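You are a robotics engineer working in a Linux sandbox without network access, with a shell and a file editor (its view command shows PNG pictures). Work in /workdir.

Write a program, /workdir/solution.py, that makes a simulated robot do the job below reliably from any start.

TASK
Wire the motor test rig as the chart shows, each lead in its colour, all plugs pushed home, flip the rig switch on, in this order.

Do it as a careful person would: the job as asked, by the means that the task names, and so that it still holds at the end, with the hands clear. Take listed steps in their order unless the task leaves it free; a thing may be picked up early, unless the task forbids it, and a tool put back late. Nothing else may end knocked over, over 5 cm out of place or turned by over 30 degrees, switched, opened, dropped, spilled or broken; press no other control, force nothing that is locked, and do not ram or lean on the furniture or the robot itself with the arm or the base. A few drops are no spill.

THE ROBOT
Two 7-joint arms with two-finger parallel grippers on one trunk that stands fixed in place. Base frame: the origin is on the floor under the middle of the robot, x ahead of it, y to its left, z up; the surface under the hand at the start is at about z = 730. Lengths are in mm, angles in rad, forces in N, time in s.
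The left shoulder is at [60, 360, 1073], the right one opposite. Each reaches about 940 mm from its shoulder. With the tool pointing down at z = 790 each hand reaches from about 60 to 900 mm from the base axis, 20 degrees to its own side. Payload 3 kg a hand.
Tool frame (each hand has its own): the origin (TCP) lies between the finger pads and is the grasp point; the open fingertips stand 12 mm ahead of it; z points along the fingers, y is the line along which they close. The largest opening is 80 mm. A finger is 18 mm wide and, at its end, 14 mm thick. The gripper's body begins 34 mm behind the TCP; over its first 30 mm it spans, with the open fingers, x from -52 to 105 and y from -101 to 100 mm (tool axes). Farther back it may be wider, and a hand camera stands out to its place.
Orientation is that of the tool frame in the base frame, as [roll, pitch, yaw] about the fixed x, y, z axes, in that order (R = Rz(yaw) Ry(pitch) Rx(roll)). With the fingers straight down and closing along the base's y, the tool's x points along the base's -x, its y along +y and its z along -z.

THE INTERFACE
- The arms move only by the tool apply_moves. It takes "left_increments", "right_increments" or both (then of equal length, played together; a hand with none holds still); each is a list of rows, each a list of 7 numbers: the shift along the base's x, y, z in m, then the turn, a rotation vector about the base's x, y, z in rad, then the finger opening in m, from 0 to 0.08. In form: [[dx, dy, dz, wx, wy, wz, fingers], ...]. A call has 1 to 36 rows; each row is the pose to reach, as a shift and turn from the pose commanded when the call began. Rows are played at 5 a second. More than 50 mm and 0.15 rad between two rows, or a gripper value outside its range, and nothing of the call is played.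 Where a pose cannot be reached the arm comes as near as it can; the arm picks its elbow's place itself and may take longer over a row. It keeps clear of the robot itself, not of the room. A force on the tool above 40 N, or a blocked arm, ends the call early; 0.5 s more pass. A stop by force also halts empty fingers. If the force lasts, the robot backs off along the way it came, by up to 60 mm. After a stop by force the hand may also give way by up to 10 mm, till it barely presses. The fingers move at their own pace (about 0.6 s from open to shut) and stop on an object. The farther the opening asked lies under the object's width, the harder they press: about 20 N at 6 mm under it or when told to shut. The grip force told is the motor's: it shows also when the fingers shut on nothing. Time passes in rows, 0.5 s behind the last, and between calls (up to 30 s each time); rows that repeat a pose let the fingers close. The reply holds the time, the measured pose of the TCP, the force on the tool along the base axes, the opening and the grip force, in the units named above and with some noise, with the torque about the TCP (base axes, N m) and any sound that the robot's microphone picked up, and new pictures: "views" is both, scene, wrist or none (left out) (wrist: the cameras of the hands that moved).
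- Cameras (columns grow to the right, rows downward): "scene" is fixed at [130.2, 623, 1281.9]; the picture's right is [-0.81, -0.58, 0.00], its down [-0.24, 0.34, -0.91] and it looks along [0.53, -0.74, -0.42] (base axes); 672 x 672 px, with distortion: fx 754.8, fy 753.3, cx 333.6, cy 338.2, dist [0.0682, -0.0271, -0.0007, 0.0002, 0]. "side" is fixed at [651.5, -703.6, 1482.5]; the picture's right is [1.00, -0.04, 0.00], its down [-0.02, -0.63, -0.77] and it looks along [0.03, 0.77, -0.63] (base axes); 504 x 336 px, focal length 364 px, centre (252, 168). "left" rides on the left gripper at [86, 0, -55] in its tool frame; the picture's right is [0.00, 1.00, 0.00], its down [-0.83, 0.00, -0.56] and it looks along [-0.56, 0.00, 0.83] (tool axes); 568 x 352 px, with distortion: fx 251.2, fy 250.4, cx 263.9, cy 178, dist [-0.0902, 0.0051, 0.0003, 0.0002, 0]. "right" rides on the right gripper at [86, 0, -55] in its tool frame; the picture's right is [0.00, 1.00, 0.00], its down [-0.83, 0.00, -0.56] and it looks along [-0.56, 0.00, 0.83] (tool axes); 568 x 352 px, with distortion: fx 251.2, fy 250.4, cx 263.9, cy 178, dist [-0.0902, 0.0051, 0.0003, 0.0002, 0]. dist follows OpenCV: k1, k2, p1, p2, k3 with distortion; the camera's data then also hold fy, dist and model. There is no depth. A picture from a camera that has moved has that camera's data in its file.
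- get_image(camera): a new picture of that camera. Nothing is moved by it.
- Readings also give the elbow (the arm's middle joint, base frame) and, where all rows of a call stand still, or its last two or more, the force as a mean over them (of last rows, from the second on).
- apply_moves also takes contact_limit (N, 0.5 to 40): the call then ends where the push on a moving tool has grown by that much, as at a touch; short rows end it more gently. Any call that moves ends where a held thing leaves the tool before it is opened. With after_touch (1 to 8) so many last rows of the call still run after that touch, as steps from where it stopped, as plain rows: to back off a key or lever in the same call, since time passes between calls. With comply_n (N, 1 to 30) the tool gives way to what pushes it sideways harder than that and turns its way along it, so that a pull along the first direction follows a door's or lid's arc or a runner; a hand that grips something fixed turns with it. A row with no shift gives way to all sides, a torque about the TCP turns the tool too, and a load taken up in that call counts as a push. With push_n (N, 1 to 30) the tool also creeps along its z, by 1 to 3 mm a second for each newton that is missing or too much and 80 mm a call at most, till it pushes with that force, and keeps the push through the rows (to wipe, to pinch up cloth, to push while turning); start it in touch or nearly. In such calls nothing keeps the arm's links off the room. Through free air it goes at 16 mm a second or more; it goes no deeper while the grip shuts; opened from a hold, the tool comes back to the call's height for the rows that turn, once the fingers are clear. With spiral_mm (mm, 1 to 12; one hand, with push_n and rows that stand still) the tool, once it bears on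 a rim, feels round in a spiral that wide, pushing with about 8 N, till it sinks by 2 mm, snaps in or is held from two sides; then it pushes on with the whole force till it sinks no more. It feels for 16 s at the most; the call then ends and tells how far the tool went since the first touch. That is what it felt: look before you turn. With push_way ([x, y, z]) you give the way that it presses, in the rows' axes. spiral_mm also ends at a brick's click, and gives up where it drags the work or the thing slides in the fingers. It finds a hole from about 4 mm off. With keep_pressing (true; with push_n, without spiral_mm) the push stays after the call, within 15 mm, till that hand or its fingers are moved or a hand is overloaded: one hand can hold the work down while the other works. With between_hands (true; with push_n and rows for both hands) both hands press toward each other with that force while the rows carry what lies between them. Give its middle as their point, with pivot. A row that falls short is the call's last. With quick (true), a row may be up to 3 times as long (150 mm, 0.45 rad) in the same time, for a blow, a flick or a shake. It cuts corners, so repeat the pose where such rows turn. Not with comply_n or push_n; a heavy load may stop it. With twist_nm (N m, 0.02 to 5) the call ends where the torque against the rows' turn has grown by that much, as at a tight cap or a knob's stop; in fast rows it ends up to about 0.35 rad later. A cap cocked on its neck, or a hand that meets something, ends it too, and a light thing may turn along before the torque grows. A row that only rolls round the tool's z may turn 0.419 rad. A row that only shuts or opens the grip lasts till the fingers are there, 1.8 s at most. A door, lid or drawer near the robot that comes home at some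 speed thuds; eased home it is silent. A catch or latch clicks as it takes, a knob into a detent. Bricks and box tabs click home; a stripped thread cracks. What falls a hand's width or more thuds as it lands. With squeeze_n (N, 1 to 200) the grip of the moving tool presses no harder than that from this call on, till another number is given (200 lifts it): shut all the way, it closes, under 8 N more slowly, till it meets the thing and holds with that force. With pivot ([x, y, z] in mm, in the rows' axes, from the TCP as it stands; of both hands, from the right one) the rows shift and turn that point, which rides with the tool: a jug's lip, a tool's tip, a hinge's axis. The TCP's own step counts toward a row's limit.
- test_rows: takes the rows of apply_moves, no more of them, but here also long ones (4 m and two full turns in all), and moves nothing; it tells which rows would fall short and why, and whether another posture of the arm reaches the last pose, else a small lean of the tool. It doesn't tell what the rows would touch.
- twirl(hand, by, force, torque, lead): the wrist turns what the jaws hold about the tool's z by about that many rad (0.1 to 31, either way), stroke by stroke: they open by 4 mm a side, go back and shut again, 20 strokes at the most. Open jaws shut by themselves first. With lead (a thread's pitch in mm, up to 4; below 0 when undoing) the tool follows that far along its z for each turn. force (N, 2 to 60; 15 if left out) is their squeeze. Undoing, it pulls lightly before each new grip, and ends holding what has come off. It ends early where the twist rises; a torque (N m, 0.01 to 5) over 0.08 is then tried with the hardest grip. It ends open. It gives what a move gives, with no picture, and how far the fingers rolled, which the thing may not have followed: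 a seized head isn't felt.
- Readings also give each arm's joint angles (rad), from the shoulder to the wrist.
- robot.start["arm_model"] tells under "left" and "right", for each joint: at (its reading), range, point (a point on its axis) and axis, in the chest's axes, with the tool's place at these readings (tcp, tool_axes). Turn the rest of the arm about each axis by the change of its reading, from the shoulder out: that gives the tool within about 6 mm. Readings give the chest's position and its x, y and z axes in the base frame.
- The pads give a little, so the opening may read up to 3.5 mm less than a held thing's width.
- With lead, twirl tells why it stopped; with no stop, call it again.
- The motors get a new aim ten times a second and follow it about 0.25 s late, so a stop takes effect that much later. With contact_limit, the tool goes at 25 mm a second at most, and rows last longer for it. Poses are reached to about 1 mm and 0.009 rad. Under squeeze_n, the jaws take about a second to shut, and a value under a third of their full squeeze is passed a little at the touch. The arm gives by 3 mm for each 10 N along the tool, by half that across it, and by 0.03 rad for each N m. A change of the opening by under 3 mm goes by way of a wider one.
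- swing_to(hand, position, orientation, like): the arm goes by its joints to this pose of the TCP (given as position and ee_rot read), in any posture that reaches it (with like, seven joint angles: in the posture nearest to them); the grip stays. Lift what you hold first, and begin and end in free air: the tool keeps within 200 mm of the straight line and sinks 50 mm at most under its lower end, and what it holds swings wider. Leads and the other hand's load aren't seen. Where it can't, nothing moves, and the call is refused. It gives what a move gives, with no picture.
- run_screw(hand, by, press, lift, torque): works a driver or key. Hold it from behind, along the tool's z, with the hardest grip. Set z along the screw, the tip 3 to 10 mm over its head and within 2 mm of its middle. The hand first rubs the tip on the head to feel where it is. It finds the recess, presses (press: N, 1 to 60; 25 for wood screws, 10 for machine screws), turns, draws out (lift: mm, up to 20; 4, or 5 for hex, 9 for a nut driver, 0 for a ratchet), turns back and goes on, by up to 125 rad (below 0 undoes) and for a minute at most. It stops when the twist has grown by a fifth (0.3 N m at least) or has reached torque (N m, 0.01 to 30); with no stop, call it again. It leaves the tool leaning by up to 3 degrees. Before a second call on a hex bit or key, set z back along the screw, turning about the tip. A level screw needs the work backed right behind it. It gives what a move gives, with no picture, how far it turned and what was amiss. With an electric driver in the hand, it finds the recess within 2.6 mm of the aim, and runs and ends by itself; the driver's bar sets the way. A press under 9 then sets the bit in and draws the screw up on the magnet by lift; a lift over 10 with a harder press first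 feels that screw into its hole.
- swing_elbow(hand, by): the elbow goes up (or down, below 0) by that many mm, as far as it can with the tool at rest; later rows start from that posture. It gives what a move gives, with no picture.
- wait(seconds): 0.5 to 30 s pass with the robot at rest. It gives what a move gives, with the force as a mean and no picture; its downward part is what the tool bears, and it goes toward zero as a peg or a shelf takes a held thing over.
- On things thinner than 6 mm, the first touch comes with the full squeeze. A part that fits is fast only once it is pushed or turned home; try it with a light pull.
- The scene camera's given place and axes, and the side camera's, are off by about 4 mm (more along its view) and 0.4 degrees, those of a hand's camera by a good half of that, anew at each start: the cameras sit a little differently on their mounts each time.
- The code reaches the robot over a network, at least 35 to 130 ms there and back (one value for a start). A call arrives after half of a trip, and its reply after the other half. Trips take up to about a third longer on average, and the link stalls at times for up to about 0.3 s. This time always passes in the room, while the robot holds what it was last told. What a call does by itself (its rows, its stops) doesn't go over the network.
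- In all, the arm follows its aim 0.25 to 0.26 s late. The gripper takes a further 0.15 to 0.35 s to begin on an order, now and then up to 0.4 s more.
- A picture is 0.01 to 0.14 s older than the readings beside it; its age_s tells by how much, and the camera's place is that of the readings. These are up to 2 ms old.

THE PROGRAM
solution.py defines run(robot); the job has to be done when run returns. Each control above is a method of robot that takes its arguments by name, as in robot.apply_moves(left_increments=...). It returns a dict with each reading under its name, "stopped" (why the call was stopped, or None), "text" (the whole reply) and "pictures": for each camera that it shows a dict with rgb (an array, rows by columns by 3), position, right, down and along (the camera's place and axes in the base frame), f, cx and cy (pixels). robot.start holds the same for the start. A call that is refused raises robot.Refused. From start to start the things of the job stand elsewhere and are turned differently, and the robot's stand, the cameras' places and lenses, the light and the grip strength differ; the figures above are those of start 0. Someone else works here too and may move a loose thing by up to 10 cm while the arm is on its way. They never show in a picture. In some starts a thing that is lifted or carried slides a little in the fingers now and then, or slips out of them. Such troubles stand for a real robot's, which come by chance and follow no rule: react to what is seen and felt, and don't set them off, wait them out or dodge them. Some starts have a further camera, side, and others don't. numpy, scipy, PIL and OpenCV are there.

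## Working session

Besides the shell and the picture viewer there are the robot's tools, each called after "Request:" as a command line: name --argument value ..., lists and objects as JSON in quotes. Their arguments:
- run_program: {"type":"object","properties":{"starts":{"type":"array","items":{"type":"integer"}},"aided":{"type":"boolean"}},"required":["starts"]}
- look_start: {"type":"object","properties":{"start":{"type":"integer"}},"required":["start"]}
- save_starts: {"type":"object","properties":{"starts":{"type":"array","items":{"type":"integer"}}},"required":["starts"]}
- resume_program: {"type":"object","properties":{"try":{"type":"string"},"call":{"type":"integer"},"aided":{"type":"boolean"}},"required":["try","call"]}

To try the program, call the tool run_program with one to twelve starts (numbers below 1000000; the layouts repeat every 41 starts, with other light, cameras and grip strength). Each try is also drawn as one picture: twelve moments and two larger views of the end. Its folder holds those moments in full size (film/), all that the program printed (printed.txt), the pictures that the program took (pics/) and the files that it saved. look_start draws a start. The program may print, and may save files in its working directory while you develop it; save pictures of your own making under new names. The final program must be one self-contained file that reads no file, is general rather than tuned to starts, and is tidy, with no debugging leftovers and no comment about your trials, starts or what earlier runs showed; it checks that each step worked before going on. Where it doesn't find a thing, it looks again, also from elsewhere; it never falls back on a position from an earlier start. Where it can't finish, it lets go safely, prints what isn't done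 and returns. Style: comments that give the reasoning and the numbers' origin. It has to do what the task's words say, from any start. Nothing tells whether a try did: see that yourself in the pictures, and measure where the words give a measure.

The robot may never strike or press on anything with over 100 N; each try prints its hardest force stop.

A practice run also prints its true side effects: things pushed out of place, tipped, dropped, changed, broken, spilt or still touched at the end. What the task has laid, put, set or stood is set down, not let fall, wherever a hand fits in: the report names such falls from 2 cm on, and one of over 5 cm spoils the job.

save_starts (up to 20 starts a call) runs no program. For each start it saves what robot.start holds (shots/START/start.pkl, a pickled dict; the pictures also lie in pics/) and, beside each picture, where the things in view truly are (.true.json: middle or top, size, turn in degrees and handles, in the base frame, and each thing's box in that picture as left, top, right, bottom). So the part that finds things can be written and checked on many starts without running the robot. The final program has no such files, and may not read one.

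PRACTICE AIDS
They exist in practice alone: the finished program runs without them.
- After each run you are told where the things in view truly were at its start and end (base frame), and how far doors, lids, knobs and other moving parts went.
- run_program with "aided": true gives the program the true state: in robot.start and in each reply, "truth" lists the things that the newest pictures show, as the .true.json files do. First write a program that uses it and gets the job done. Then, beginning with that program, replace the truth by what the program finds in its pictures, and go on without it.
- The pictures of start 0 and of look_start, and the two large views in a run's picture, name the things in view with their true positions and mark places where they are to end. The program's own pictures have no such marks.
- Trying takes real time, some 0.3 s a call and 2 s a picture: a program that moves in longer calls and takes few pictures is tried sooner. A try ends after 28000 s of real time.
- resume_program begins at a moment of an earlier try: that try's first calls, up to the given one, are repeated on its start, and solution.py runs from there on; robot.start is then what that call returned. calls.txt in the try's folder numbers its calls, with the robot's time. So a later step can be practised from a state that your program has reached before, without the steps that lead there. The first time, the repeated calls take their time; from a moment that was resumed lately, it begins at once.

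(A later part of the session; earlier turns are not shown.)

```bash
cd /workdir && cat src/p4*.py src/p5*.py src/dev_tail.py
```

```text
from p3_scene import *
#---
# --------------------------------------------------------------------------------------
# The arms.  A pose is [X, Y, Z, yaw, tilt] of the TCP in the rig frame.
# --------------------------------------------------------------------------------------
SHOULDER = np.array([60.0, 360.0])            # given, for the left arm
PARKING = np.array([430.0, 540.0, 1030.0])    # base frame; clear of the other arm's work
TRAVEL_Z = 140.0                              # fingertips above the motor, the tallest part
OPEN = 80.0


def pose(position, yaw=0.0, tilt=0.0):
    return np.r_[position, yaw, tilt].astype(float)


def shifted(old, x=0.0, y=0.0, z=0.0):
    return old + [x, y, z, 0, 0]


def at_height(old, z):
    return shifted(old, z=z - old[2])


def camera_pose(position, yaw, tilt):
    """The pose that puts the hand's camera at the position."""
    return pose(np.asarray(position) - tool_axes(yaw, tilt) @ CAMERA_IN_TOOL, yaw, tilt)


class Arms:
    """Moves one hand at a time; the other is parked, since the hands are 200 mm wide."""

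    def __init__(self, robot):
        self.robot, self.reply = robot, robot.start
        self.frame = Frame((0, 0, BENCH_Z))
        self.mounts = {hand: np.zeros(6) for hand in SIDE}
        self.hand, self.opening = None, OPEN

    def reading(self, name, hand=None):
        return self.reply[f"{hand or self.hand}_{name}"]

    def axes(self, hand=None):
        """The tool's axes in the rig frame."""
        return self.frame.axes.T @ Rotation.from_euler("xyz", self.reading("ee_rot", hand)).as_matrix()

    def pose(self, hand=None):
        axes = self.axes(hand)
        return self.unwound(pose(self.frame.from_base(self.reading("position", hand)),
                                 np.arctan2(-axes[0, 1], axes[1, 1]), np.arcsin(-axes[2, 0])), hand)

    def from_shoulder(self, position, hand):
        return self.frame.to_base(position)[:2] - SHOULDER * [1, SIDE[hand]]

    def easy_yaw(self, goal, hand):
        """The yaw that leaves the last joint in the middle of its range (from arm_model)."""
        x, y = self.from_shoulder(goal[:3], hand)
        return np.arctan2(y, x) - self.frame.yaw - SIDE[hand] * np.pi / 4

    def unwound(self, goal, hand=None):
        """The same pose, with the yaw that the wrist reaches without passing its stop."""
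        middle = self.easy_yaw(goal, hand or self.hand)
        return pose(goal[:3], middle + wrap(goal[3] - middle), goal[4])

    def strain(self, poses, hand):
        """0 where all poses are well in the arm's reach, 1 at its limits."""
        worst = 0.0
        for goal in poses:
            # From arm_model: the wrist is 207 mm behind the TCP.  The elbow is straight with it
            # 800 mm from the shoulder and at its stop at 290 mm, where the wrist flips over.
            wrist = goal[:3] - 207 * tool_axes(*goal[3:])[:, 2]
            reach = np.linalg.norm(self.from_shoulder(wrist, hand))
            twist = abs(wrap(goal[3] - self.easy_yaw(goal, hand)))      # its stop is at 2.86
            worst = max(worst, (reach - 700) / 80, (380 - reach) / 62, (twist - 2.2) / 0.55)
        return worst

    def off_shoulder(self, goal, hand):
        """The pose, moved outwards if it is too near the shoulder."""
        out = self.from_shoulder(goal[:3], hand)
        return shifted(goal, *unit(out) @ self.frame.axes[:2, :2] * max(345 - np.hypot(*out), 0))

    def effort(self, poses, hand):
        """What it costs to use the hand: little in easy reach, steeply more at the limits."""
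        return 0.4 * self.strain(poses, hand) ** 4 + 0.08 * (hand != self.hand)

    def easier_hand(self, poses):
        return min(SIDE, key=lambda hand: self.effort(poses, hand))

    def rows(self, poses, opening):
        here, axes = self.pose()[:3], self.axes()
        return [[*(self.frame.axes @ (goal[:3] - here) / 1000),
                 *(self.frame.axes @ Rotation.from_matrix(tool_axes(*goal[3:]) @ axes.T).as_rotvec()),
                 opening / 1000] for goal in poses]

    def steps(self, path, length, turn):
        poses, last = [], self.pose()
        for goal in map(self.unwound, path):
            change = goal - last
            count = int(max(np.linalg.norm(change[:3]) / length, np.abs(change[3:]).sum() / turn)) + 1
            leg = np.linspace(last, goal, count + 1)
            # A straight line may pass too near the shoulder: bow it outwards.
            out = np.array([self.from_shoulder(p[:3], self.hand) for p in leg])
            reach = np.linalg.norm(out, axis=1)
            short = np.maximum(min(reach[0], reach[-1], 400) - reach, 0)
            leg[:, :2] += (unit(out) * short[:, None]) @ self.frame.axes[:2, :2]
            poses += list(leg[1:])
            last = goal
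        return poses

    def play(self, rows, **options):
        self.reply = self.robot.apply_moves(**{self.hand + "_increments": rows}, **options)
        return not self.reply["stopped"]

    def hold(self, count, opening=None, **options):
        self.opening = self.opening if opening is None else opening
        return self.play([[0.0] * 6 + [self.opening / 1000]] * count, **options)

    def move(self, *path, opening=None, step=40.0, settle=0, views="none", **options):
        """Go through the poses, step mm a row.  False if stopped or fallen short."""
        self.opening = self.opening if opening is None else opening
        poses = self.steps(path, step, 0.13 * min(step / 25, 1))
        while poses:
            # A call has at most 36 rows, and its rotation vectors must stay under half a turn.
            count = next((n for n, p in enumerate(poses)
                          if n == 32 or abs(p[3] - poses[0][3]) > 2.3), len(poses))
            part, poses = poses[:count], poses[count:]
            rows = self.rows(part + part[-1:] * (0 if poses else settle), self.opening)
            if not self.play(rows, views="none" if poses else views, **options):
                return False
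        return self.miss(path[-1]) < 8

    def miss(self, goal):
        """How far the hand is from a pose, in mm; a turn counts as at 60 mm from the TCP."""
        turn = Rotation.from_matrix(tool_axes(*goal[3:]) @ self.axes().T).magnitude()
        return max(np.linalg.norm(self.pose()[:3] - goal[:3]), 60 * turn)

    def trim(self, goal):
        """Take out the millimetre or so that friction leaves after a move."""
        for _ in range(2):
            if self.miss(goal) > 0.8:
                self.move(goal, settle=1)

    def rise(self):
        """Straight up, by feel; if a cable has caught the hand, give it slack and slip out."""
        for way in ((0, 0), (25, 0), (-50, 0), (25, 30), (0, -60), (0, 30)):
            here = self.pose()
            if here[2] > TRAVEL_Z - 5:
                return
            if any(way):
                aside = about_z(here[3]) @ [*way, -np.clip(here[2] - 75, 0, 25)]
                aside[0] = min(aside[0], max(-60 - here[0], 0))         # never into the rig
                self.move(shifted(here, *aside), contact_limit=5)
            self.move(at_height(self.pose(), TRAVEL_Z), contact_limit=4 if way != (0, 30) else 12)
        if self.pose()[2] < TRAVEL_Z - 20:
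            raise Trouble(f"the {self.hand} hand is caught and can't rise")

    def travel(self, goal, **options):
        """To a pose in free air, over the top of everything."""
        self.rise()
        over = [at_height(goal, TRAVEL_Z)] if goal[2] < TRAVEL_Z else []
        return self.move(*over, goal, **options)

    def park(self):
        if self.hand:
            spot = PARKING * [1, SIDE[self.hand], 1]
            self.rise()
            # First high enough for the things that stand beside the rig.
            self.move(at_height(self.pose(), max(self.pose()[2], 220)),
                      pose(self.frame.from_base(spot), -self.frame.yaw), opening=OPEN)
            if self.contorted() or np.linalg.norm(self.reading("position") - spot) > 30:
                with suppress(self.robot.Refused):
                    self.reply = self.robot.swing_to(
                        hand=self.hand, position=spot.tolist(), orientation=[np.pi, 0.0, np.pi],
                        like=list(self.robot.start[self.hand + "_joint angles"]))
            if np.linalg.norm(self.reading("position") - spot) > 60:
                raise Trouble(f"the {self.hand} hand doesn't get out of the way")
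        self.hand = None

    def contorted(self):
        """Whether the arm has left its elbow-up posture, in which joints 3 and 5 are near 0."""
        return np.abs(self.reading("joint angles"))[[2, 4]].max() > 1.5

    def use(self, hand):
        if hand != self.hand or self.contorted():
            self.park()
            self.hand, self.opening = hand, OPEN

    def view(self):
        return View(self.reply, self.hand).place(self.frame, self.mounts[self.hand])

    def look_from(self, goal, hand=None, opening=OPEN):
        """A picture from the pose, or from as near to it as the arm gets."""
        self.use(hand or self.easier_hand([goal]))
        self.travel(goal, opening=opening, settle=2, views="wrist")
        if self.hand not in self.reply["pictures"]:
            self.hold(2, views="wrist")
        return self.view()
from p4_arms import *
#---
# --------------------------------------------------------------------------------------
# Where a hand fits
# --------------------------------------------------------------------------------------
PLUG_TILT = 0.17        # the least that keeps the hand's front off the motor is 0.12
GRIP_BEHIND = 13.0      # pads' middle behind the shoulder: 4 mm stay free for going home
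CABLE_OPENING = 14.0    # 5 mm to spare on either side of a cable
LOOP_REACH = 158.0      # how far a wired lead hangs out in front of its sockets
TIP_ROOM = 0.7          # under the fingertips, when they take something off the bench


def underside(opening):
    """Points on the hand's lower faces, in tool axes: (fingertips, the rest)."""
    def patch(xs, ys, z):
        return grid(np.linspace(*xs), np.linspace(*ys), [z]).reshape(-1, 3)

    def pair(points):
        return np.r_[points, points * [1, -1, 1]]
    inner = opening / 2
    tips = pair(patch((-FINGER_HALF_WIDTH, FINGER_HALF_WIDTH, 5), (inner, inner + FINGER_THICKNESS, 4),
                      FINGER_TIP))
    return tips, np.r_[pair(patch((-9, 9, 3), (inner + 20, inner + 27, 2), -22.0)),       # knuckles
                       patch((-21, 21, 5), (-101, 101, 21), -34.0),                       # body
                       patch((-52, -30, 3), (-30, 30, 7), -42.0),                         # box
                       patch((73, 105, 4), (-17, 17, 4), -47.0),                          # camera
                       patch((-46, 46, 5), (-46, 46, 5), -100.0)]                         # wrist


def placed(points, goal):
    return goal[:3] + points @ tool_axes(*goal[3:]).T


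def hits_rig(goal, opening, seated, margin=5.0):
    """Whether the hand, coming down to the pose, would touch the rig or a plug in it."""
    x, y, z = placed(np.vstack(underside(opening)), goal).T
    blocks = RIG_BLOCKS + tuple((-45, 0, SOCKET_Y[k] - 6, SOCKET_Y[k] + 6, SOCKET_Z + 6) for k in seated)
    return any(((x > x0 - margin) & (x < x1 + margin) & (y > y0 - margin) & (y < y1 + margin)
                & (z < top + margin)).any() for x0, x1, y0, y1, top in blocks)


def crowding(scene, colour, goal, opening):
    """How much leads are in the way of a grasp: 0 none, from 1 on the fingers would meet one."""
    tips, rest = (placed(points, goal) for points in underside(opening))
    between = placed(grid([-9, -3, 3, 9], np.linspace(-0.4, 0.4, 5) * opening, [FINGER_TIP]).reshape(-1, 3), goal)

    def above(points, heights):
        return (points[:, None] + np.outer(heights, [0, 0, 1])).reshape(-1, 3)
    way_down = np.r_[1.5, 5, 9, np.arange(14, 80, 6)]
    fingers, jaws = above(tips, way_down), above(between, way_down)
    body = above(rest[rest[:, 2] < 80], [0, 8, 16, 24])
    nearest, pressed = np.inf, 0
    for other in COLOURS:
        gaps = np.split(scene.gap(other, np.r_[fingers, jaws, body]), np.cumsum([len(fingers), len(jaws)]))
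        nearest = min(nearest, gaps[0].min(), gaps[1].min() if other != colour else np.inf)
        pressed += (gaps[2] < 1).sum()
    return np.interp(nearest, [-2, 0.3, 1.5, 4, 9], [2, 1, 0.5, 0.15, 0]) + 0.6 * np.tanh(pressed / 10)


def tcp_height(tilt):
    """The TCP's height when the lowest corner of the fingertips just clears the bench."""
    return TIP_ROOM + FINGER_TIP * np.cos(tilt) + FINGER_HALF_WIDTH * np.sin(abs(tilt))


def plug_grasp(plug, yaw):
    """The pose and opening for taking a plug; shutting the jaws turns it to the hand's yaw."""
    askew = abs(wrap(yaw - plug[3]))
    opening = 2 * (PLUG_RADIUS / np.cos(askew) + FINGER_HALF_WIDTH * np.tan(askew) + 4)
    middle = on_plug(plug, GRIP_BEHIND)
    z = tcp_height(PLUG_TILT) + max(middle[2] - PLUG_RADIUS - 4, 0)
    back = (z - middle[2]) * np.tan(PLUG_TILT) * heading(yaw)
    return pose([*(middle - back)[:2], z], yaw, PLUG_TILT), opening


def socket_pose(socket, gap=0.0):
    """Where the hand is when the plug that it took off the bench stands gap mm from home."""
    above = tcp_height(PLUG_TILT) - PLUG_RADIUS
    behind = gap + GRIP_BEHIND + above * np.tan(PLUG_TILT)
    return pose(SOCKETS[socket] + [-behind, 0, above], 0, PLUG_TILT)


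def in_jaws(points, goal, opening):
    """Which points are over or under the fingers and the gap between them."""
    x, y, _ = ((points - goal[:3]) @ about_z(goal[3])).T
    return (np.abs(x) < FINGER_HALF_WIDTH + 3) & (np.abs(y) < opening / 2 + FINGER_THICKNESS + 2)


def cable_grasps(lead, index):
    """Poses for pinching the cable at a point of its curve, with the camera on either side."""
    piece = lead.curve[index - 2:index + 3]
    # The jaws shut across the upright plane that the piece lies in.
    way = np.linalg.svd(piece[:, :2] - piece[:, :2].mean(0))[2][0]
    way *= np.sign(way @ (piece[0] - piece[-1])[:2]) or 1
    middle = (piece.mean(0) + lead.curve[index]) / 2
    goal = pose([*middle[:2], tcp_height(0) + max(middle[2] - 8, 0)], np.arctan2(way[1], way[0]))
    # Only this piece may get between the jaws: cable above the pads would hang on them later.
    rest = np.r_[lead.ends, lead.curve[:max(index - 6, 0)], lead.curve[index + 7:]]
    if (rest[in_jaws(rest, goal, CABLE_OPENING), 2] > goal[2] - FINGER_TIP - 4).any() or (
            lead.curve[in_jaws(lead.curve, goal, CABLE_OPENING), 2] > goal[2] + 4).any():
        return []
    return [goal, goal + [0, 0, 0, np.pi, 0]]


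def laid_lead(colour, x, y):
    """A lead as it comes to lie in a U with its bend at x, y; its legs settle 74 mm apart."""
    turn = np.linspace(0, np.pi, 61)
    curve = np.c_[x + (LEAD_SPAN - 20) * (1 - np.sin(turn)), y + 37 * np.tanh(3 * np.cos(turn)),
                  np.full(61, CABLE_RADIUS)]
    plugs = [np.array([x + LEAD_SPAN, y + side, PLUG_RADIUS, 0, 0]) for side in (37, -37)]
    return Lead(colour, plugs, curve)


def nearness(lead, others, spare=0.0):
    """0 with room round the lead; 1 or more if it crosses another, or one is at its plugs."""
    if not others:
        return 0.0
    theirs = np.vstack([other.points for other in others])[:, :2]
    # A finger needs 30 mm from the middle of one plug to the middle of the next.
    at_plugs = distances(lead.ends[:, :2], theirs).min(initial=99)
    return (ramp(at_plugs - spare, 48, 22) ** 2
            + ramp(distances(lead.points[:, :2], theirs).min(initial=99), 14, 4))


def lifting_path(grasp, lead, covered, bench_edge, top):
    """From lying to hanging; never beyond the bench, in case the lead slips from the fingers."""
    x, y, z = grasp[:3]
    if covered:
        # Drawn out backwards and low, the plugs slide under the wired leads, taper first.
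        spots = [(min(x, bench_edge + 20), y, max(z, 35)), (bench_edge + 25, y, 120),
                 (bench_edge + 90, y, top)]
    else:
        # Peeled off towards its plugs, it leaves what lies on it where it was.
        half_x, half_y, _ = (grasp[:3] + (lead.curve[0] + lead.curve[-1]) / 2) / 2
        spots = [(np.clip(half_x, bench_edge + 90, -90), np.clip(half_y, -270, 290), top)]
    return [pose(spot, *grasp[3:]) for spot in spots]


def laying_path(end, length):
    """From hanging to lying: once the pins touch, the hand backs away and keeps the legs taut.

    A leg that is longer than the room in front of the rig comes to lie in a curve.
    """
    room = min(length, (-35 - end[0]) / 1.08)
    return [shifted(end, room * ahead, 0, length * up)
            for ahead, up in ((1.08, 1.12), (0.71, 0.85), (0.33, 0.62), (0.08, 0.3), (0, 0))]
_run = run
def run(robot):
    import pickle, sys, traceback, time
    log = open('log.pkl', 'wb')
    class Proxy:
        start = robot.start
        Refused = robot.Refused
        def __getattr__(self, name):
            def call(**kw):
                r = getattr(robot, name)(**kw)
                f, names, arms = sys._getframe(1), [], None
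                while f:
                    names.append(f.f_code.co_name)
                    if arms is None and isinstance(f.f_locals.get('self'), Arms): arms = f.f_locals['self']
                    f = f.f_back
                e = dict(r); e['stack'] = names; e['call'] = name; e['kw'] = kw
                if arms: e['hand'] = arms.hand; e['frame'] = (arms.frame.origin.copy(), arms.frame.yaw); e['mounts'] = dict(arms.mounts)
                pickle.dump(e, log); log.flush()
                if r.get('stopped') and 'passed its limit' in r['stopped']: print('  FORCE', r['t'], names[1:5], r['stopped'][:90])
                return r
            return call
    out = sys.stdout; sys.stdout = open('dev.txt', 'w', buffering=1)
    try:
        _run(Proxy())
    except Exception:
        traceback.print_exc(file=sys.stdout)
    finally:
        sys.stdout.close(); sys.stdout = out
        print(''.join(open('dev.txt').readlines()[-2:])[:300])
```

```bash
cd /workdir && sed -n 1,330p src/p6*.py
```

```text
from p5_plan import *
#---
# --------------------------------------------------------------------------------------
# The job
# --------------------------------------------------------------------------------------
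# Wired leads hang down onto the bench in front of the sockets, over whatever lies there.  So
# each lead in turn is first laid in a lane beside the rig's end, where both its plugs stay in
# the open, and is wired from there.
LANE_Y = 250.0          # the inner plug is a finger's thickness outside the outermost socket
CARRY_Z = 90.0          # a carried plug passes over the wired leads
PLUG_WIDTHS, CABLE_WIDTHS = (8.5, 12.0), (1.3, 4.6)     # the pads give by up to 3.5 mm
MOST_TRIES = 12         # with one lead; three do if nothing goes wrong

# A way to move a lead: the hand, where it pinches the cable, its ways up and down, the outcome.
Move = namedtuple("Move", "cost hand index grasp lift path laid")


class Job:
    def __init__(self, robot):
        self.arms = Arms(robot)
        self.socket_views = []
        self.bench_edge = None
        self.wiring = {}                # colour: its two sockets
        self.seated = set()             # sockets with a plug in them
        self.pushed_again = set()
        self.leads = {}                 # colour: Lead
        self.tries = dict.fromkeys(COLOURS, 0)
        self.mishaps = dict.fromkeys(COLOURS, 0)        # since the lead was last laid
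        self.missed = []                # grasps that came to nothing
        self.taken_from = None          # where what the hand holds can be put back
        self.switched_on = False

    # ---- Looking ----------------------------------------------------------------------
    def locate_rig(self):
        """Find the rig, and learn from its sockets how each camera sits on its hand."""
        arms = self.arms
        for hand in SIDE:
            arms.hand = hand
            arms.park()
        views = []
        for spot in ((330, 60, 290), (330, -60, 290), (300, -260, 330), (300, 260, 330),
                     (420, 0, 330), (220, 0, 360)):
            views.append(arms.look_from(camera_pose(spot, 0, 0.1)).place(Frame(), np.zeros(6)))
            frame = find_rig(views) if len(views) > 1 else None
            if frame:
                break
        else:
            raise Trouble("the rig's sockets aren't to be seen")
        arms.frame = frame
        for farther in (0, 40):
            for hand in sorted(SIDE, key=lambda h: h != arms.hand):
                for yaw, tilt, distance in ((-0.6, 0.15, 170), (0, 0.25, 200), (0.6, 0.15, 170),
                                            (0, -0.1, 160)):
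                    # The sockets are to appear just below the fingers, as central as can be reached.
                    back = (distance + farther) * tool_axes(yaw, tilt) @ [-0.44, 0, 0.9]
                    goals = [camera_pose([0, y * SIDE[hand], SOCKET_Z] - back, yaw, tilt)
                             for y in (60, 100, 140, 180, 20, -20, -60, -100)]
                    goal = min(goals, key=lambda g: max(arms.strain([g], hand), 0.5))
                    self.socket_views.append(arms.look_from(goal, hand))
            arms.frame, arms.mounts, agree = fit_rig(self.socket_views, arms.frame, arms.mounts,
                                                     BENCH_Z, 1.5)
            if min(agree.values()) >= 12:
                return
        raise Trouble("the rig's sockets can't be measured")

    def read_chart(self):
        for x, y, z, tilt in ((-170, 0, 200, 0.45), (-150, 70, 210, 0.5), (-150, -70, 210, 0.5),
                              (-220, 0, 230, 0.55)):
            # The fingers hide a part of the chart, so the camera is turned on the spot.
            goals = [camera_pose((x, y, z), yaw, tilt) for yaw in (-0.25, 0.25)]
            hand = self.arms.easier_hand(goals)
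            self.wiring = read_chart([self.arms.look_from(goal, hand) for goal in goals])
            if self.wiring:
                return
        raise Trouble("the chart can't be read")

    def look_down(self, spots):
        """Views from over the spots, at a height from which a pixel is under 1 mm."""
        goals = [camera_pose((x, y, 235), 0, -0.35) for x, y in spots]
        if self.arms.hand == "right":
            goals.reverse()
        return [self.arms.look_from(goal) for goal in goals]

    def look_over_bench(self, shift=0.0):
        """A zigzag of views, so that every point is seen from three places not in line."""
        return self.look_down([((-100, -255)[n % 2] + shift, y + shift / 2)
                               for n, y in enumerate(np.linspace(300, -275, 10))])

    def scene(self, views):
        return Scene(map(Sight, views), self.leads)

    def free_sockets(self, colour):
        return [socket for socket in self.wiring[colour] if socket not in self.seated]

    def note(self, scene, colour):
        """Find the lead in the scene and remember it; None if it isn't there."""
        sockets = [socket for socket in self.wiring[colour] if socket in self.seated]
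        lead = scene.lead(colour, self.bench_edge, sockets)
        self.leads.pop(colour, None)
        if lead:
            self.leads[colour] = lead
        print("  note", colour, lead and (np.round(lead.doubt, 2).tolist(), [p[:4].round(1).tolist() for p in lead.plugs], lead.curve[len(lead.curve) // 2].round().tolist()))  #dev
        return lead

    def survey(self, views=None):
        """Find all leads; if one is missing, look again from other places."""
        scene = self.scene(views or self.look_over_bench())
        if not all([self.note(scene, colour) for colour in COLOURS]):
            shift = 40.0 if sum(self.tries.values()) % 2 else -35.0
            scene = self.scene(self.look_over_bench(shift)
                               + self.look_down([(-30, 330), (-70, 250), (-190, 330)]))
            for colour in COLOURS:
                self.note(scene, colour)
        return scene

    def find(self, colour):
        """A fresh look at the loose ends of a lead: (lead, scene)."""
        last = self.leads.get(colour)
        if last:
            x, y, _ = last.ends.mean(0) if last.plugs else last.curve[0]
            x, y = np.clip(x, -190, -50), np.clip(y, -290, 290)
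            scene = self.scene(self.look_down([(x - 85, y + 70), (x - 5, y), (x - 85, y - 70)]))
            lead = self.note(scene, colour)
            if lead and len(lead.plugs) == len(self.free_sockets(colour)):
                return lead, scene
        scene = self.survey()
        return self.leads.get(colour), scene

    def measure_bench(self):
        """Find the bench's edge and feel its height where it is bare.  Returns the views."""
        arms = self.arms
        views = self.look_over_bench()
        self.bench_edge = find_bench_edge(views)
        scene = self.scene(views)
        spots = grid(np.arange(self.bench_edge + 30, -100, 10), np.arange(-200, 200, 10), [2.0])
        spots = spots.reshape(-1, 3)
        room = np.min([scene.gap(colour, spots) for colour in COLOURS], axis=0)
        for _ in range(3):
            spot = spots[room.argmax()]
            room[np.linalg.norm(spots - spot, axis=1) < 40] = 0
            goal = pose(spot + [0, 0, FINGER_TIP + 3])
            arms.use(arms.easier_hand([goal]))
            if (arms.travel(at_height(goal, CARRY_Z), opening=0)
                    and arms.move(goal, contact_limit=5)
                    and not arms.move(shifted(goal, z=-12), step=1, contact_limit=3)):
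                z = arms.reading("position")[2] - FINGER_TIP
                print("bench", z, arms.frame.origin, self.bench_edge)  #dev
                # Fingers that stopped on a cable would be 4 mm too high.
                if z < arms.frame.origin[2] + 3:
                    arms.frame, arms.mounts, _ = fit_rig(self.socket_views, arms.frame,
                                                         arms.mounts, z, 0.1)
                    return [view.place(arms.frame, arms.mounts[view.hand]) for view in views]
        raise Trouble("the bench can't be felt")

    # ---- Taking and letting go --------------------------------------------------------
    def holds(self, widths):
        return widths[0] < self.arms.reading("grip_width") < widths[1]

    def take(self, goal, opening, widths):
        """Come down by feel and shut the jaws; True if they hold a thing of the right width."""
        arms = self.arms
        near = shifted(goal, z=12)
        if arms.move(near, opening=opening, contact_limit=6):
            arms.trim(near)
            # The last 3 mm at 5 mm/s, since the fingertips may graze the bench.
            arms.move(shifted(goal, z=3), step=3, contact_limit=4)
            for _ in range(2):
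                if not arms.reply["stopped"] and arms.pose()[2] > goal[2] + 0.5:
                    arms.move(goal, step=1, contact_limit=4, settle=1)
        print("  take", (arms.pose() - arms.unwound(goal)).round(1), end=" ")  #dev
        # A finger that stands on a cable is 3 mm short of its place.
        if arms.miss(goal) < 4 and arms.pose()[2] < goal[2] + 2.2:
            arms.hold(3, opening=0, squeeze_n=200)
            print(arms.reading("grip_width"))  #dev
            if self.holds(widths):
                self.taken_from = arms.pose()
                return True
            self.let_go()
        print("FAILED")  #dev
        self.missed.append(goal)
        arms.rise()
        return False

    def grasp_cost(self, scene, colour, goal, opening):
        """0 for a grasp with room all round, 1 or more for one that is likely to fail."""
        if hits_rig(goal, opening, self.seated):
            return np.inf
        tried = sum(np.linalg.norm(goal[:2] - old[:2]) < 8 and abs(np.sin(goal[3] - old[3])) < 0.12
                    for old in self.missed)
        return crowding(scene, colour, goal, opening) + 0.3 * tried

    def let_go(self):
        """Open just enough: wider, the fingers could wedge on something beside them."""
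        self.arms.hold(3, opening=self.arms.reading("grip_width") + 8)
        self.taken_from = None

    def put_back(self):
        """Set down what the hand holds, where it was taken from."""
        arms = self.arms
        if self.taken_from is not None and arms.reading("grip_width") > CABLE_WIDTHS[0]:
            if arms.pose()[0] > -50 and arms.pose()[2] > 40:
                arms.move(shifted(arms.pose(), x=-30), contact_limit=15)        # off the sockets
            height = max(arms.pose()[2], CARRY_Z)
            if np.linalg.norm((arms.pose() - self.taken_from)[:2]) > 10:
                arms.move(at_height(arms.pose(), height), at_height(self.taken_from, height),
                          contact_limit=10)
            arms.move(shifted(self.taken_from, z=2), contact_limit=5)
        self.let_go()
        arms.rise()

    # ---- Moving a lead by its cable ---------------------------------------------------
    def others(self, colour, free):
        """The other leads that have one of these numbers of loose ends."""
        return [lead for other, lead in self.leads.items()
                if other != colour and len(self.free_sockets(other)) in free]

    def side(self, colour):
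        return 1.0 if SOCKET_Y[list(self.wiring[colour])].mean() > 0 else -1.0

    def covers(self, colour, lead):
        """1 if the colour's lead, once wired, will hang where the other one is to be pinched."""
        x, y, _ = lead.curve[len(lead.curve) // 2]
        low, high = sorted(SOCKET_Y[list(self.wiring[colour])])
        return ramp(x, -LOOP_REACH - 35, -LOOP_REACH - 10) * (low - 20 < y < high + 20)

    def hindrance(self, lead):
        """How much a lead is in the way of those that wait: in their lane, or under their loop."""
        lane_x = self.bench_edge + 20
        return max([self.covers(other.colour, lead) + nearness(
            laid_lead(other.colour, lane_x, LANE_Y * self.side(other.colour)), [lead])
            for other in self.others(lead.colour, [2])], default=0.0)

    def lies_ready(self, lead):
        """Whether a loose lead lies in its lane, with room round the plug that goes in last."""
        if len(lead.plugs) < 2 or self.mishaps[lead.colour] > 1:
            return False
        side, leeway = self.side(lead.colour), 1 + 0.1 * self.tries[lead.colour]
        outer = max(lead.plugs, key=lambda plug: side * plug[1])
        return (all(abs(plug[3]) < leeway and self.bench_edge + 70 < plug[0] < -55
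                    for plug in lead.plugs)
                and LANE_Y - 20 < side * outer[1] < LANE_Y + 75
                and nearness(lead, self.others(lead.colour, [1, 2])) < 0.7 * leeway)

    def cable_holds(self, lead, scene, costs):
        """(cost, index, pose) for the places where the cable can be pinched, of {index: cost}."""
        holds = []
        for index, cost in costs.items():
            misfit = scene.cable_misfit(lead.colour, lead.curve[index - 1:index + 2]).mean()
            for goal in cable_grasps(lead, index) if misfit < 2.5 else ():
                crowded = self.grasp_cost(scene, lead.colour, goal, CABLE_OPENING)
                # Two cables between the pads feel like one.
                if crowded < 0.9:
                    holds.append((cost + crowded + 0.3 * max(misfit - 1, 0), index, goal))
        return sorted(holds, key=lambda hold: hold[0])[:12]

    def places(self, lead, aside):
        """(cost, lead as laid) for places in the lead's lane or, with aside, in nobody's way."""
        colour = lead.colour
        lane = LANE_Y * self.side(colour)
        places = []
        # Farther forward, for a rig so near that the bench's edge is under the shoulder.
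        for ahead, y in product((0, 20, 40, 55), np.arange(-255, 256, 15) if aside
                                else lane * np.array([0.9, 0.95, 1.0, 1.04])):
            laid = laid_lead(colour, self.bench_edge + 20 + ahead, y)
            cost = 0.003 * ahead + nearness(laid, self.others(colour, [0, 1, 2]))
            places.append((cost + (self.hindrance(laid) if aside else 0.006 * abs(y - lane)), laid))
        return sorted(places, key=lambda place: place[0])[:16]

    def plan_whole(self, lead, holds, places):
        """Ways to lift a loose lead by its bend and lay it in one of the places."""
        arms = self.arms
        covered = nearness(lead, self.others(lead.colour, [0, 1])) > 0.8
        for (hold_cost, index, grasp), (place_cost, laid), hand, yaw in product(
                holds, places, SIDE, (np.pi / 2, -np.pi / 2)):
            end = pose([*laid.curve[30, :2], tcp_height(0) + 2], yaw)
            path = laying_path(end, LEAD_SPAN + 30 + abs(CABLE_STEP * index - CABLE_LENGTH / 2))
            # Leaning the hand draws its wrist in, where the arm would be stretched.
            lean = min((0.0, 0.3, -0.3), key=lambda tilt: max(
                arms.strain([path[0] + [0, 0, 0, 0, tilt]], hand), 0.6))
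            path = [p + [0, 0, 0, 0, lean * part] for p, part in zip(path, (1, 0.8, 0.5, 0.2, 0))]
            top = path[0][2] + 45               # the pins pass over the plugs in the sockets
            lift = [arms.off_shoulder(p, hand)
                    for p in lifting_path(grasp, lead, covered, self.bench_edge, top)]
            turn = abs(arms.unwound(grasp, hand)[3] - arms.unwound(end, hand)[3])
            effort = arms.effort([grasp, lift[-1], path[0], end], hand)
            yield Move(place_cost + hold_cost + 0.04 * turn + effort, hand, index, grasp, lift,
                       [at_height(path[0], top)] + path, laid)

    def plan_half(self, lead, scene):
        """Ways to bring the loose end of a half-wired lead into the open, pointing sideways."""
        arms = self.arms
        socket = next(s for s in self.wiring[lead.colour] if s in self.seated)
        holds = self.cable_holds(lead, scene, {n: 0.04 * abs(n - 6) for n in range(3, 26)})
        for side, aside, x in product((1, -1), range(70, 280, 40), (-135, -175, -205, -235)):
            plug = np.array([x, SOCKET_Y[socket] + side * aside, PLUG_RADIUS, side * np.pi / 2, 0])
            tail = PLUG_LENGTH + np.arange(0.0, 60, CABLE_STEP)
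            laid = Lead(lead.colour, [plug], on_plug(plug, tail[:, None]))
            # The plug lags behind the hand by up to 20 mm, so it needs more room than usual.
            place_cost = (nearness(laid, self.others(lead.colour, [0, 1, 2]), spare=20)
                          + 3 * ramp(abs(plug[1]), 270, 300))
            for (hold_cost, index, grasp), hand in product(holds, SIDE):
                spot = on_plug(plug, PLUG_LENGTH + CABLE_STEP * index)
                if np.linalg.norm(spot - lead.curve[-1]) > CABLE_LENGTH - CABLE_STEP * index - 25:
                    continue
                backwards = heading(grasp[3]) @ (lead.curve[index - 2] - lead.curve[index + 2]) < 0
                end = pose([*spot[:2], tcp_height(0) + 3], plug[3] + np.pi * backwards)
                turn = abs(arms.unwound(grasp, hand)[3] - arms.unwound(end, hand)[3])
                high = CARRY_Z + 2 * index
                path = [shifted(end, 0, side * 2 * index, high - end[2]), shifted(end, z=50), end]
                yield Move(place_cost + hold_cost + 0.15 * turn + arms.effort([grasp, end], hand),
                           hand, index, grasp, [at_height(grasp, high)], path, laid)

    def move_lead(self, lead, move):
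        """Pinch a lead's cable and lay it as planned; True if it got there."""
        arms = self.arms
        self.tries[lead.colour] += 1
        print(arms.reply["t"], "move", lead.colour, move.hand, round(move.cost, 2), move.index, move.grasp.round(1), len(move.lift), move.path[-1].round(1))  #dev
        # Someone may have moved it meanwhile.
        closer = arms.look_from(shifted(move.grasp, z=CARRY_Z), move.hand, CABLE_OPENING)
        piece = lead.curve[move.index - 1:move.index + 2]
        if self.scene([closer]).cable_misfit(lead.colour, piece).mean() > 3.5:
            print("  not there")  #dev
            return False
        if not self.take(move.grasp, CABLE_OPENING, CABLE_WIDTHS):
            return False
        # Slowly and by feel: what lies on the lead has to slide off, and wired leads don't give.
        if not (arms.move(*move.lift, contact_limit=8) and self.holds(CABLE_WIDTHS)
                and arms.move(*move.path[:2], step=22, settle=2) and self.holds(CABLE_WIDTHS)):
            print("  LOST", arms.reply["stopped"], arms.reading("grip_width"))  #dev
            self.put_back()
```

```bash
cd /workdir && sed -n 331,640p src/p6*.py
```

```text
            return False
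        # A hard pinch flattens the bend and spreads the legs.
        arms.move(*move.path[1:-1], step=15, squeeze_n=3)
        arms.move(move.path[-1], contact_limit=8)
        self.let_go()
        arms.hold(2, opening=18, squeeze_n=200)
        arms.rise()
        self.leads[lead.colour], self.mishaps[lead.colour] = move.laid, 0
        return True

    # ---- Plugging in ------------------------------------------------------------------
    def plan_plug(self, lead, scene):
        """(cost, order's cost, hand, plug, askew, socket) for the ways to wire a plug of a lead."""
        sockets = self.free_sockets(lead.colour)
        for number, plug in enumerate(lead.plugs):
            curve = lead.curve[::-1] if number else lead.curve
            # Whatever passes over the plug's end of the lead would twist it in the fingers.
            end = np.r_[on_plug(plug, np.arange(-10.0, 30, 3)[:, None]), curve[:8]]
            crossing = distances(curve[16:, :2], end[:, :2]) < 5
            caught = bool(scene.lying_over(lead.colour, end)) or (curve[16:][crossing, 2] > 9).any()
            for askew in (0, 0.15, -0.15, 0.3, -0.3, 0.45, -0.45) if plug[2] < 45 else ():
                grasp, opening = plug_grasp(plug, plug[3] + askew)
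                cost = (self.grasp_cost(scene, lead.colour, grasp, opening) + 0.6 * abs(askew)
                        + 0.6 * caught + 2 * max(abs(plug[4]) - 0.2, 0))
                for socket, hand in product(sockets, SIDE):
                    yield (cost + self.arms.effort([grasp, socket_pose(socket)], hand),
                           self.order_cost(lead, number, socket, sockets), hand, plug, askew, socket)

    @staticmethod
    def order_cost(lead, number, socket, sockets):
        """The other plug swings round on the spot if the first is taken well away from it."""
        if len(lead.plugs) == 1:
            return 0.0
        other = lead.plugs[1 - number]
        side = np.sign(lead.plugs[number][1] - other[1])
        crossed = side * (SOCKET_Y[socket] - SOCKET_Y[sockets].mean()) < 0
        return 0.3 * crossed + ramp(side * (SOCKET_Y[socket] - other[1]), 125, -60)

    def push_home(self):
        """Push the held plug into the socket in front of it.  The spring takes about 9 N."""
        arms = self.arms
        arms.hold(10, push_n=16, push_way=arms.frame.axes[:, 0].tolist(), spiral_mm=6)
        return "snap" in str(arms.reply.get("heard"))

    def present(self, colour, socket, plug):
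        """Carry the plug that was just taken to its socket and look how it sits in the fingers.

        Returns the pose in which it would be home, or None.
        """
        arms = self.arms
        grasp = arms.pose()
        in_hand = (plug[:3] - grasp[:3]) @ arms.axes() * [1, 0, 1]          # the jaws centre it
        # From there the camera has the bench 60 mm ahead behind the plug; it should be bare.
        lying = np.vstack([other.points for other in self.others(colour, [0, 1, 2])] + [SOCKETS])
        y = max(SOCKET_Y[socket] + np.array([0, 10, -10, 20, -20, 35, -35]), key=lambda y: min(
            distances(grid([-100, -85, -70, -55], [y]), lying[:, :2]).min(), 18))
        show = pose([-135, y, CARRY_Z], 0, -0.3)
        if not (arms.move(at_height(grasp, CARRY_Z), contact_limit=8) and self.holds(PLUG_WIDTHS)
                and arms.move(show, step=15, settle=1, views="wrist") and self.holds(PLUG_WIDTHS)):
            print("  LOST", arms.reply["stopped"], arms.reading("grip_width"))  #dev
            return None
        here = arms.pose()
        guess = np.r_[here[:3] + arms.axes() @ in_hand, here[3], plug[4] + here[4] - grasp[4]]
        plug = held_plug(arms.view(), colour, guess)
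        print("  held", guess.round(3).tolist(), plug is not None and (plug - guess).round(2))  #dev
        if plug is None:
            return None
        tilt = here[4] - plug[4]
        shoulder = tool_axes(0, tilt) @ ((on_plug(plug, 0) - here[:3]) @ arms.axes())
        # The push tips the hand back by 0.02; a little more is allowed for clearing the motor.
        for lean in (0.015, 0.04, 0.07):
            home = pose(SOCKETS[socket] - shoulder, 0, tilt + lean)
            if not hits_rig(home, 10, (), margin=0.5):
                return home if tilt < 0.65 else None
        return None

    def insert(self, home):
        """True once the held plug has snapped in."""
        arms = self.arms
        front = shifted(home, x=-PIN_LENGTH - 6)
        if not (arms.move(at_height(shifted(front, x=-15), CARRY_Z - 10), step=25)
                and arms.move(front, contact_limit=6) and self.holds(PLUG_WIDTHS)):
            return False
        arms.trim(front)
        for _ in range(2):
            if self.push_home():
                return True
            # Over 5 degrees askew, the pin jams halfway in.  Then the hand has found the hole
            # too high or too low, and has to swing round the socket's mouth.
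            here = arms.pose()
            print("  jam", (here - home).round(2))  #dev
            short, high = home[0] - here[0], here[2] - home[2]
            pitch = np.clip(high / (GRIP_BEHIND + short), -0.25, 0.25)
            straight = pose([here[0], here[1], home[2] - 7 * pitch ** 2], 0, here[4] + pitch)
            if (short > PIN_LENGTH - 3 or hits_rig(shifted(straight, short), 10, (), margin=0)
                    or not arms.move(straight, step=10, contact_limit=15)):
                return False
        return self.push_home()

    def leave_socket(self):
        self.let_go()
        self.arms.move(shifted(self.arms.pose(), -4, 0, 35), contact_limit=8)

    def plug_in(self, lead, scene):
        """Wire one end of a lead that has just been looked at; True if it snapped in."""
        arms, colour = self.arms, lead.colour
        self.tries[colour] += 1
        self.mishaps[colour] += 1
        # The longer a lead has resisted, the tighter a grasp is worth trying.
        plans = [plan for plan in self.plan_plug(lead, scene)
                 if plan[0] + plan[1] < 0.7 + 0.12 * self.tries[colour]]
        if not plans:
            print("  no plan", colour, sorted(round(p[0], 2) for p in self.plan_plug(lead, scene))[:2])  #dev
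            self.mishaps[colour] += 1
            return False
        cost, order, hand, plug, askew, socket = min(plans, key=lambda plan: plan[0] + plan[1])
        print(arms.reply["t"], "wire", colour, socket, hand, round(cost, 2), round(order, 2), askew)  #dev
        grasp, opening = plug_grasp(plug, plug[3] + askew)
        closer = Sight(arms.look_from(shifted(grasp, z=CARRY_Z), hand, opening))
        seen, _ = Scene(scene.sights + [closer] * 2, self.leads).fit_plug(colour, plug)
        # Someone may have moved it meanwhile.
        if Scene([closer] * 3, self.leads).plug_misfit(colour, seen[None])[0] > 0.5:
            print("  not there", Scene([closer] * 3, {}).plug_misfit(colour, seen[None]))  #dev
            return False
        if not self.take(*plug_grasp(seen, seen[3] + askew), PLUG_WIDTHS):
            return False
        home = self.present(colour, socket, seen)
        if home is None or not self.insert(home):
            print("  NOT IN", home, arms.pose().round(2), arms.reply["stopped"])  #dev
            self.put_back()
            return False
        print("  in", (arms.pose() - home).round(1), home[4].round(2))  #dev
        self.leave_socket()
        self.seated.add(socket)
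        self.leads[colour] = Lead(colour, [p for p in lead.plugs if p is not plug], lead.curve)
        self.mishaps[colour] = 0
        return True

    # ---- What to do next --------------------------------------------------------------
    def options(self, lead, scene):
        """(cost, move, for good) for a loose lead; without a move it is wired as it lies."""
        colour = lead.colour
        waiting = self.others(colour, [2])
        # Lifted from under another loose lead, it would drag that one along.
        over = scene.lying_over(colour, lead.points) & {other.colour for other in waiting}
        cost = 0.15 * self.tries[colour] + 0.7 * len(over)
        covering = 1.3 * sum(self.covers(colour, other) for other in waiting)
        if self.lies_ready(lead):
            return [(cost + covering, None, True)]
        # The bend is in the middle of the cable; held elsewhere, the lead comes to lie askew.
        middle = CABLE_LENGTH / CABLE_STEP / 2
        holds = self.cable_holds(lead, scene, {
            n: min(0.07 * abs(n - middle), 0.3 + 0.03 * abs(n - middle))
            for n in range(4, len(lead.curve) - 4) if abs(n - middle) < 8 or n % 2})
        options = [(cost + 4.0, None, False)]
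        for aside in (False, True) if holds and self.hindrance(lead) > 0.3 else (False,):
            move = min(self.plan_whole(lead, holds, self.places(lead, aside)),
                       key=lambda m: m.cost, default=None)
            if move:
                options.append((cost + move.cost + (0.6 if aside else covering), move, not aside))
        print("   ", colour, over or "", [round(float(o[0]), 2) for o in options[1:]], round(covering, 2))  #dev
        return options

    def begin_lead(self, colours, scene):
        """Bring the easiest of the loose leads to its lane and wire one end of it."""
        options = [(*option, self.leads[colour]) for colour in colours if colour in self.leads
                   for option in self.options(self.leads[colour], scene)]
        for colour in set(colours) - set(self.leads):
            self.tries[colour] += 1 if options else 4
        if not options:
            return
        _, move, for_good, lead = min(options, key=lambda option: option[0])
        if move and not (self.move_lead(lead, move) and for_good):
            return
        found, scene = self.find(lead.colour)
        if not found:
            self.tries[lead.colour] += 1
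        elif not move or self.lies_ready(found):
            self.plug_in(found, scene)

    def finish_lead(self, colour):
        """Wire the second end of a lead.  After two mishaps it has to lie differently."""
        lead, scene = self.find(colour)
        if not lead:
            self.tries[colour] += 4
        elif self.mishaps[colour] < 2:
            self.plug_in(lead, scene)
        else:
            move = min(self.plan_half(lead, scene), key=lambda m: m.cost, default=None)
            if not (move and self.move_lead(lead, move)):
                self.mishaps[colour] = 1

    def wire(self, views=None):
        while True:
            colours = [c for c in COLOURS if self.free_sockets(c) and self.tries[c] < MOST_TRIES]
            begun = [c for c in colours if len(self.free_sockets(c)) == 1]
            if begun:
                self.finish_lead(begun[0])
            elif colours:
                self.begin_lead(colours, self.survey(views))
            else:
                return
            views = None

    def plug_gaps(self):
        """{socket: mm that its plug stands out, None if it has none}, seen from straight above."""
        arms = self.arms
        gaps = dict.fromkeys(range(len(SOCKETS)))
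        for x, ys in ((-30, (150, 50, -50, -150)), (-45, (190, 100, 0, -100, -190))):
            ys = ys[::-1] if arms.hand == "right" else ys
            scene = self.scene([arms.look_from(camera_pose((x, y, 225), np.pi, -0.3)) for y in ys])
            gaps.update({socket: scene.plug_gap(colour, socket) for colour in COLOURS
                         for socket in self.wiring[colour] if gaps[socket] is None})
            if all(gaps[socket] is not None for socket in self.seated):
                break
        return gaps

    def check_plugs(self):
        """True if all ten plugs are home.  Those that stand out are pushed again."""
        arms = self.arms
        gaps = self.plug_gaps()
        print("gaps", [g if g is None else float(g) for g in gaps.values()])  #dev
        self.seated = {socket for socket, gap in gaps.items() if gap is not None}
        # The gaps are good to 2 mm, and a pin that hasn't snapped in stands out by 7 mm or more.
        loose = [s for s in self.seated if gaps[s] > (4 if s in self.pushed_again else 2.3)]
        for socket in loose:
            goal = socket_pose(socket, gaps[socket])
            arms.use(arms.easier_hand([goal]))
            if arms.travel(shifted(goal, z=45), opening=20) and self.take(goal, 20, PLUG_WIDTHS):
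                self.push_home()
                self.leave_socket()
                self.pushed_again.add(socket)
        return len(self.seated) == len(SOCKETS) and not loose

    # ---- The switch -------------------------------------------------------------------
    def find_knob(self):
        for x, z in ((-95, 205), (-120, 230), (-70, 230)):
            y = knob_y(self.arms.look_from(camera_pose((x, KNOB[1] - KNOB_TRAVEL / 2, z), 0, 0.2)))
            print("knob", y)  #dev
            if y is not None:
                return y
        raise Trouble("the switch isn't to be seen")

    def switch_on(self):
        """Slide the knob with the shut fingers' side.  It moves at 3 N; at 6 N it is at its stop."""
        arms = self.arms
        y = self.find_knob()
        for push in (6, 9, 12):
            # The fingers are 14 mm thick and the knob reaches 7 mm from its middle.
            beside = pose([KNOB[0], y + 28, KNOB[2] + 10], 0, 0.3)
            arms.use(arms.easier_hand([beside]))
            if arms.travel(shifted(beside, z=40), opening=0) and arms.move(beside, contact_limit=5):
                arms.trim(beside)
                arms.move(shifted(beside, y=-14 - KNOB_TRAVEL), step=1.2, contact_limit=push)
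                print("  switch", arms.pose().round(1), arms.reading("force"), arms.reply.get("heard"))  #dev
                arms.move(shifted(arms.pose(), y=5, z=20), contact_limit=10)
            y = self.find_knob()
            if y < KNOB[1] - 0.8 * KNOB_TRAVEL:
                self.switched_on = True
                return
        raise Trouble("the switch doesn't stay on")

    # ---- All of it --------------------------------------------------------------------
    def do(self):
        self.locate_rig()
        self.read_chart()
        self.wire(self.measure_bench())
        for _ in range(3):
            if self.check_plugs():
                self.switch_on()
                return
            self.wire()
        raise Trouble("not all plugs could be pushed home")

    def clear_hands(self):
        if self.taken_from is not None:
            self.put_back()
        self.arms.park()

    def report(self):
        if self.switched_on:
            return "Done: all five leads are wired as the chart shows, and the rig is on."
        empty = [name for socket, name in enumerate(SOCKET_NAMES) if socket not in self.seated]
        return ("Not done: " + (f"no plug is home in {', '.join(empty)}; " if empty else "")
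                + "the rig isn't switched on.")


def run(robot):
    job = Job(robot)
    for step in (job.do, job.clear_hands):
        try:
            step()
        except (Trouble, robot.Refused) as trouble:
            print("Stopped:", trouble)
    print(job.report())
```

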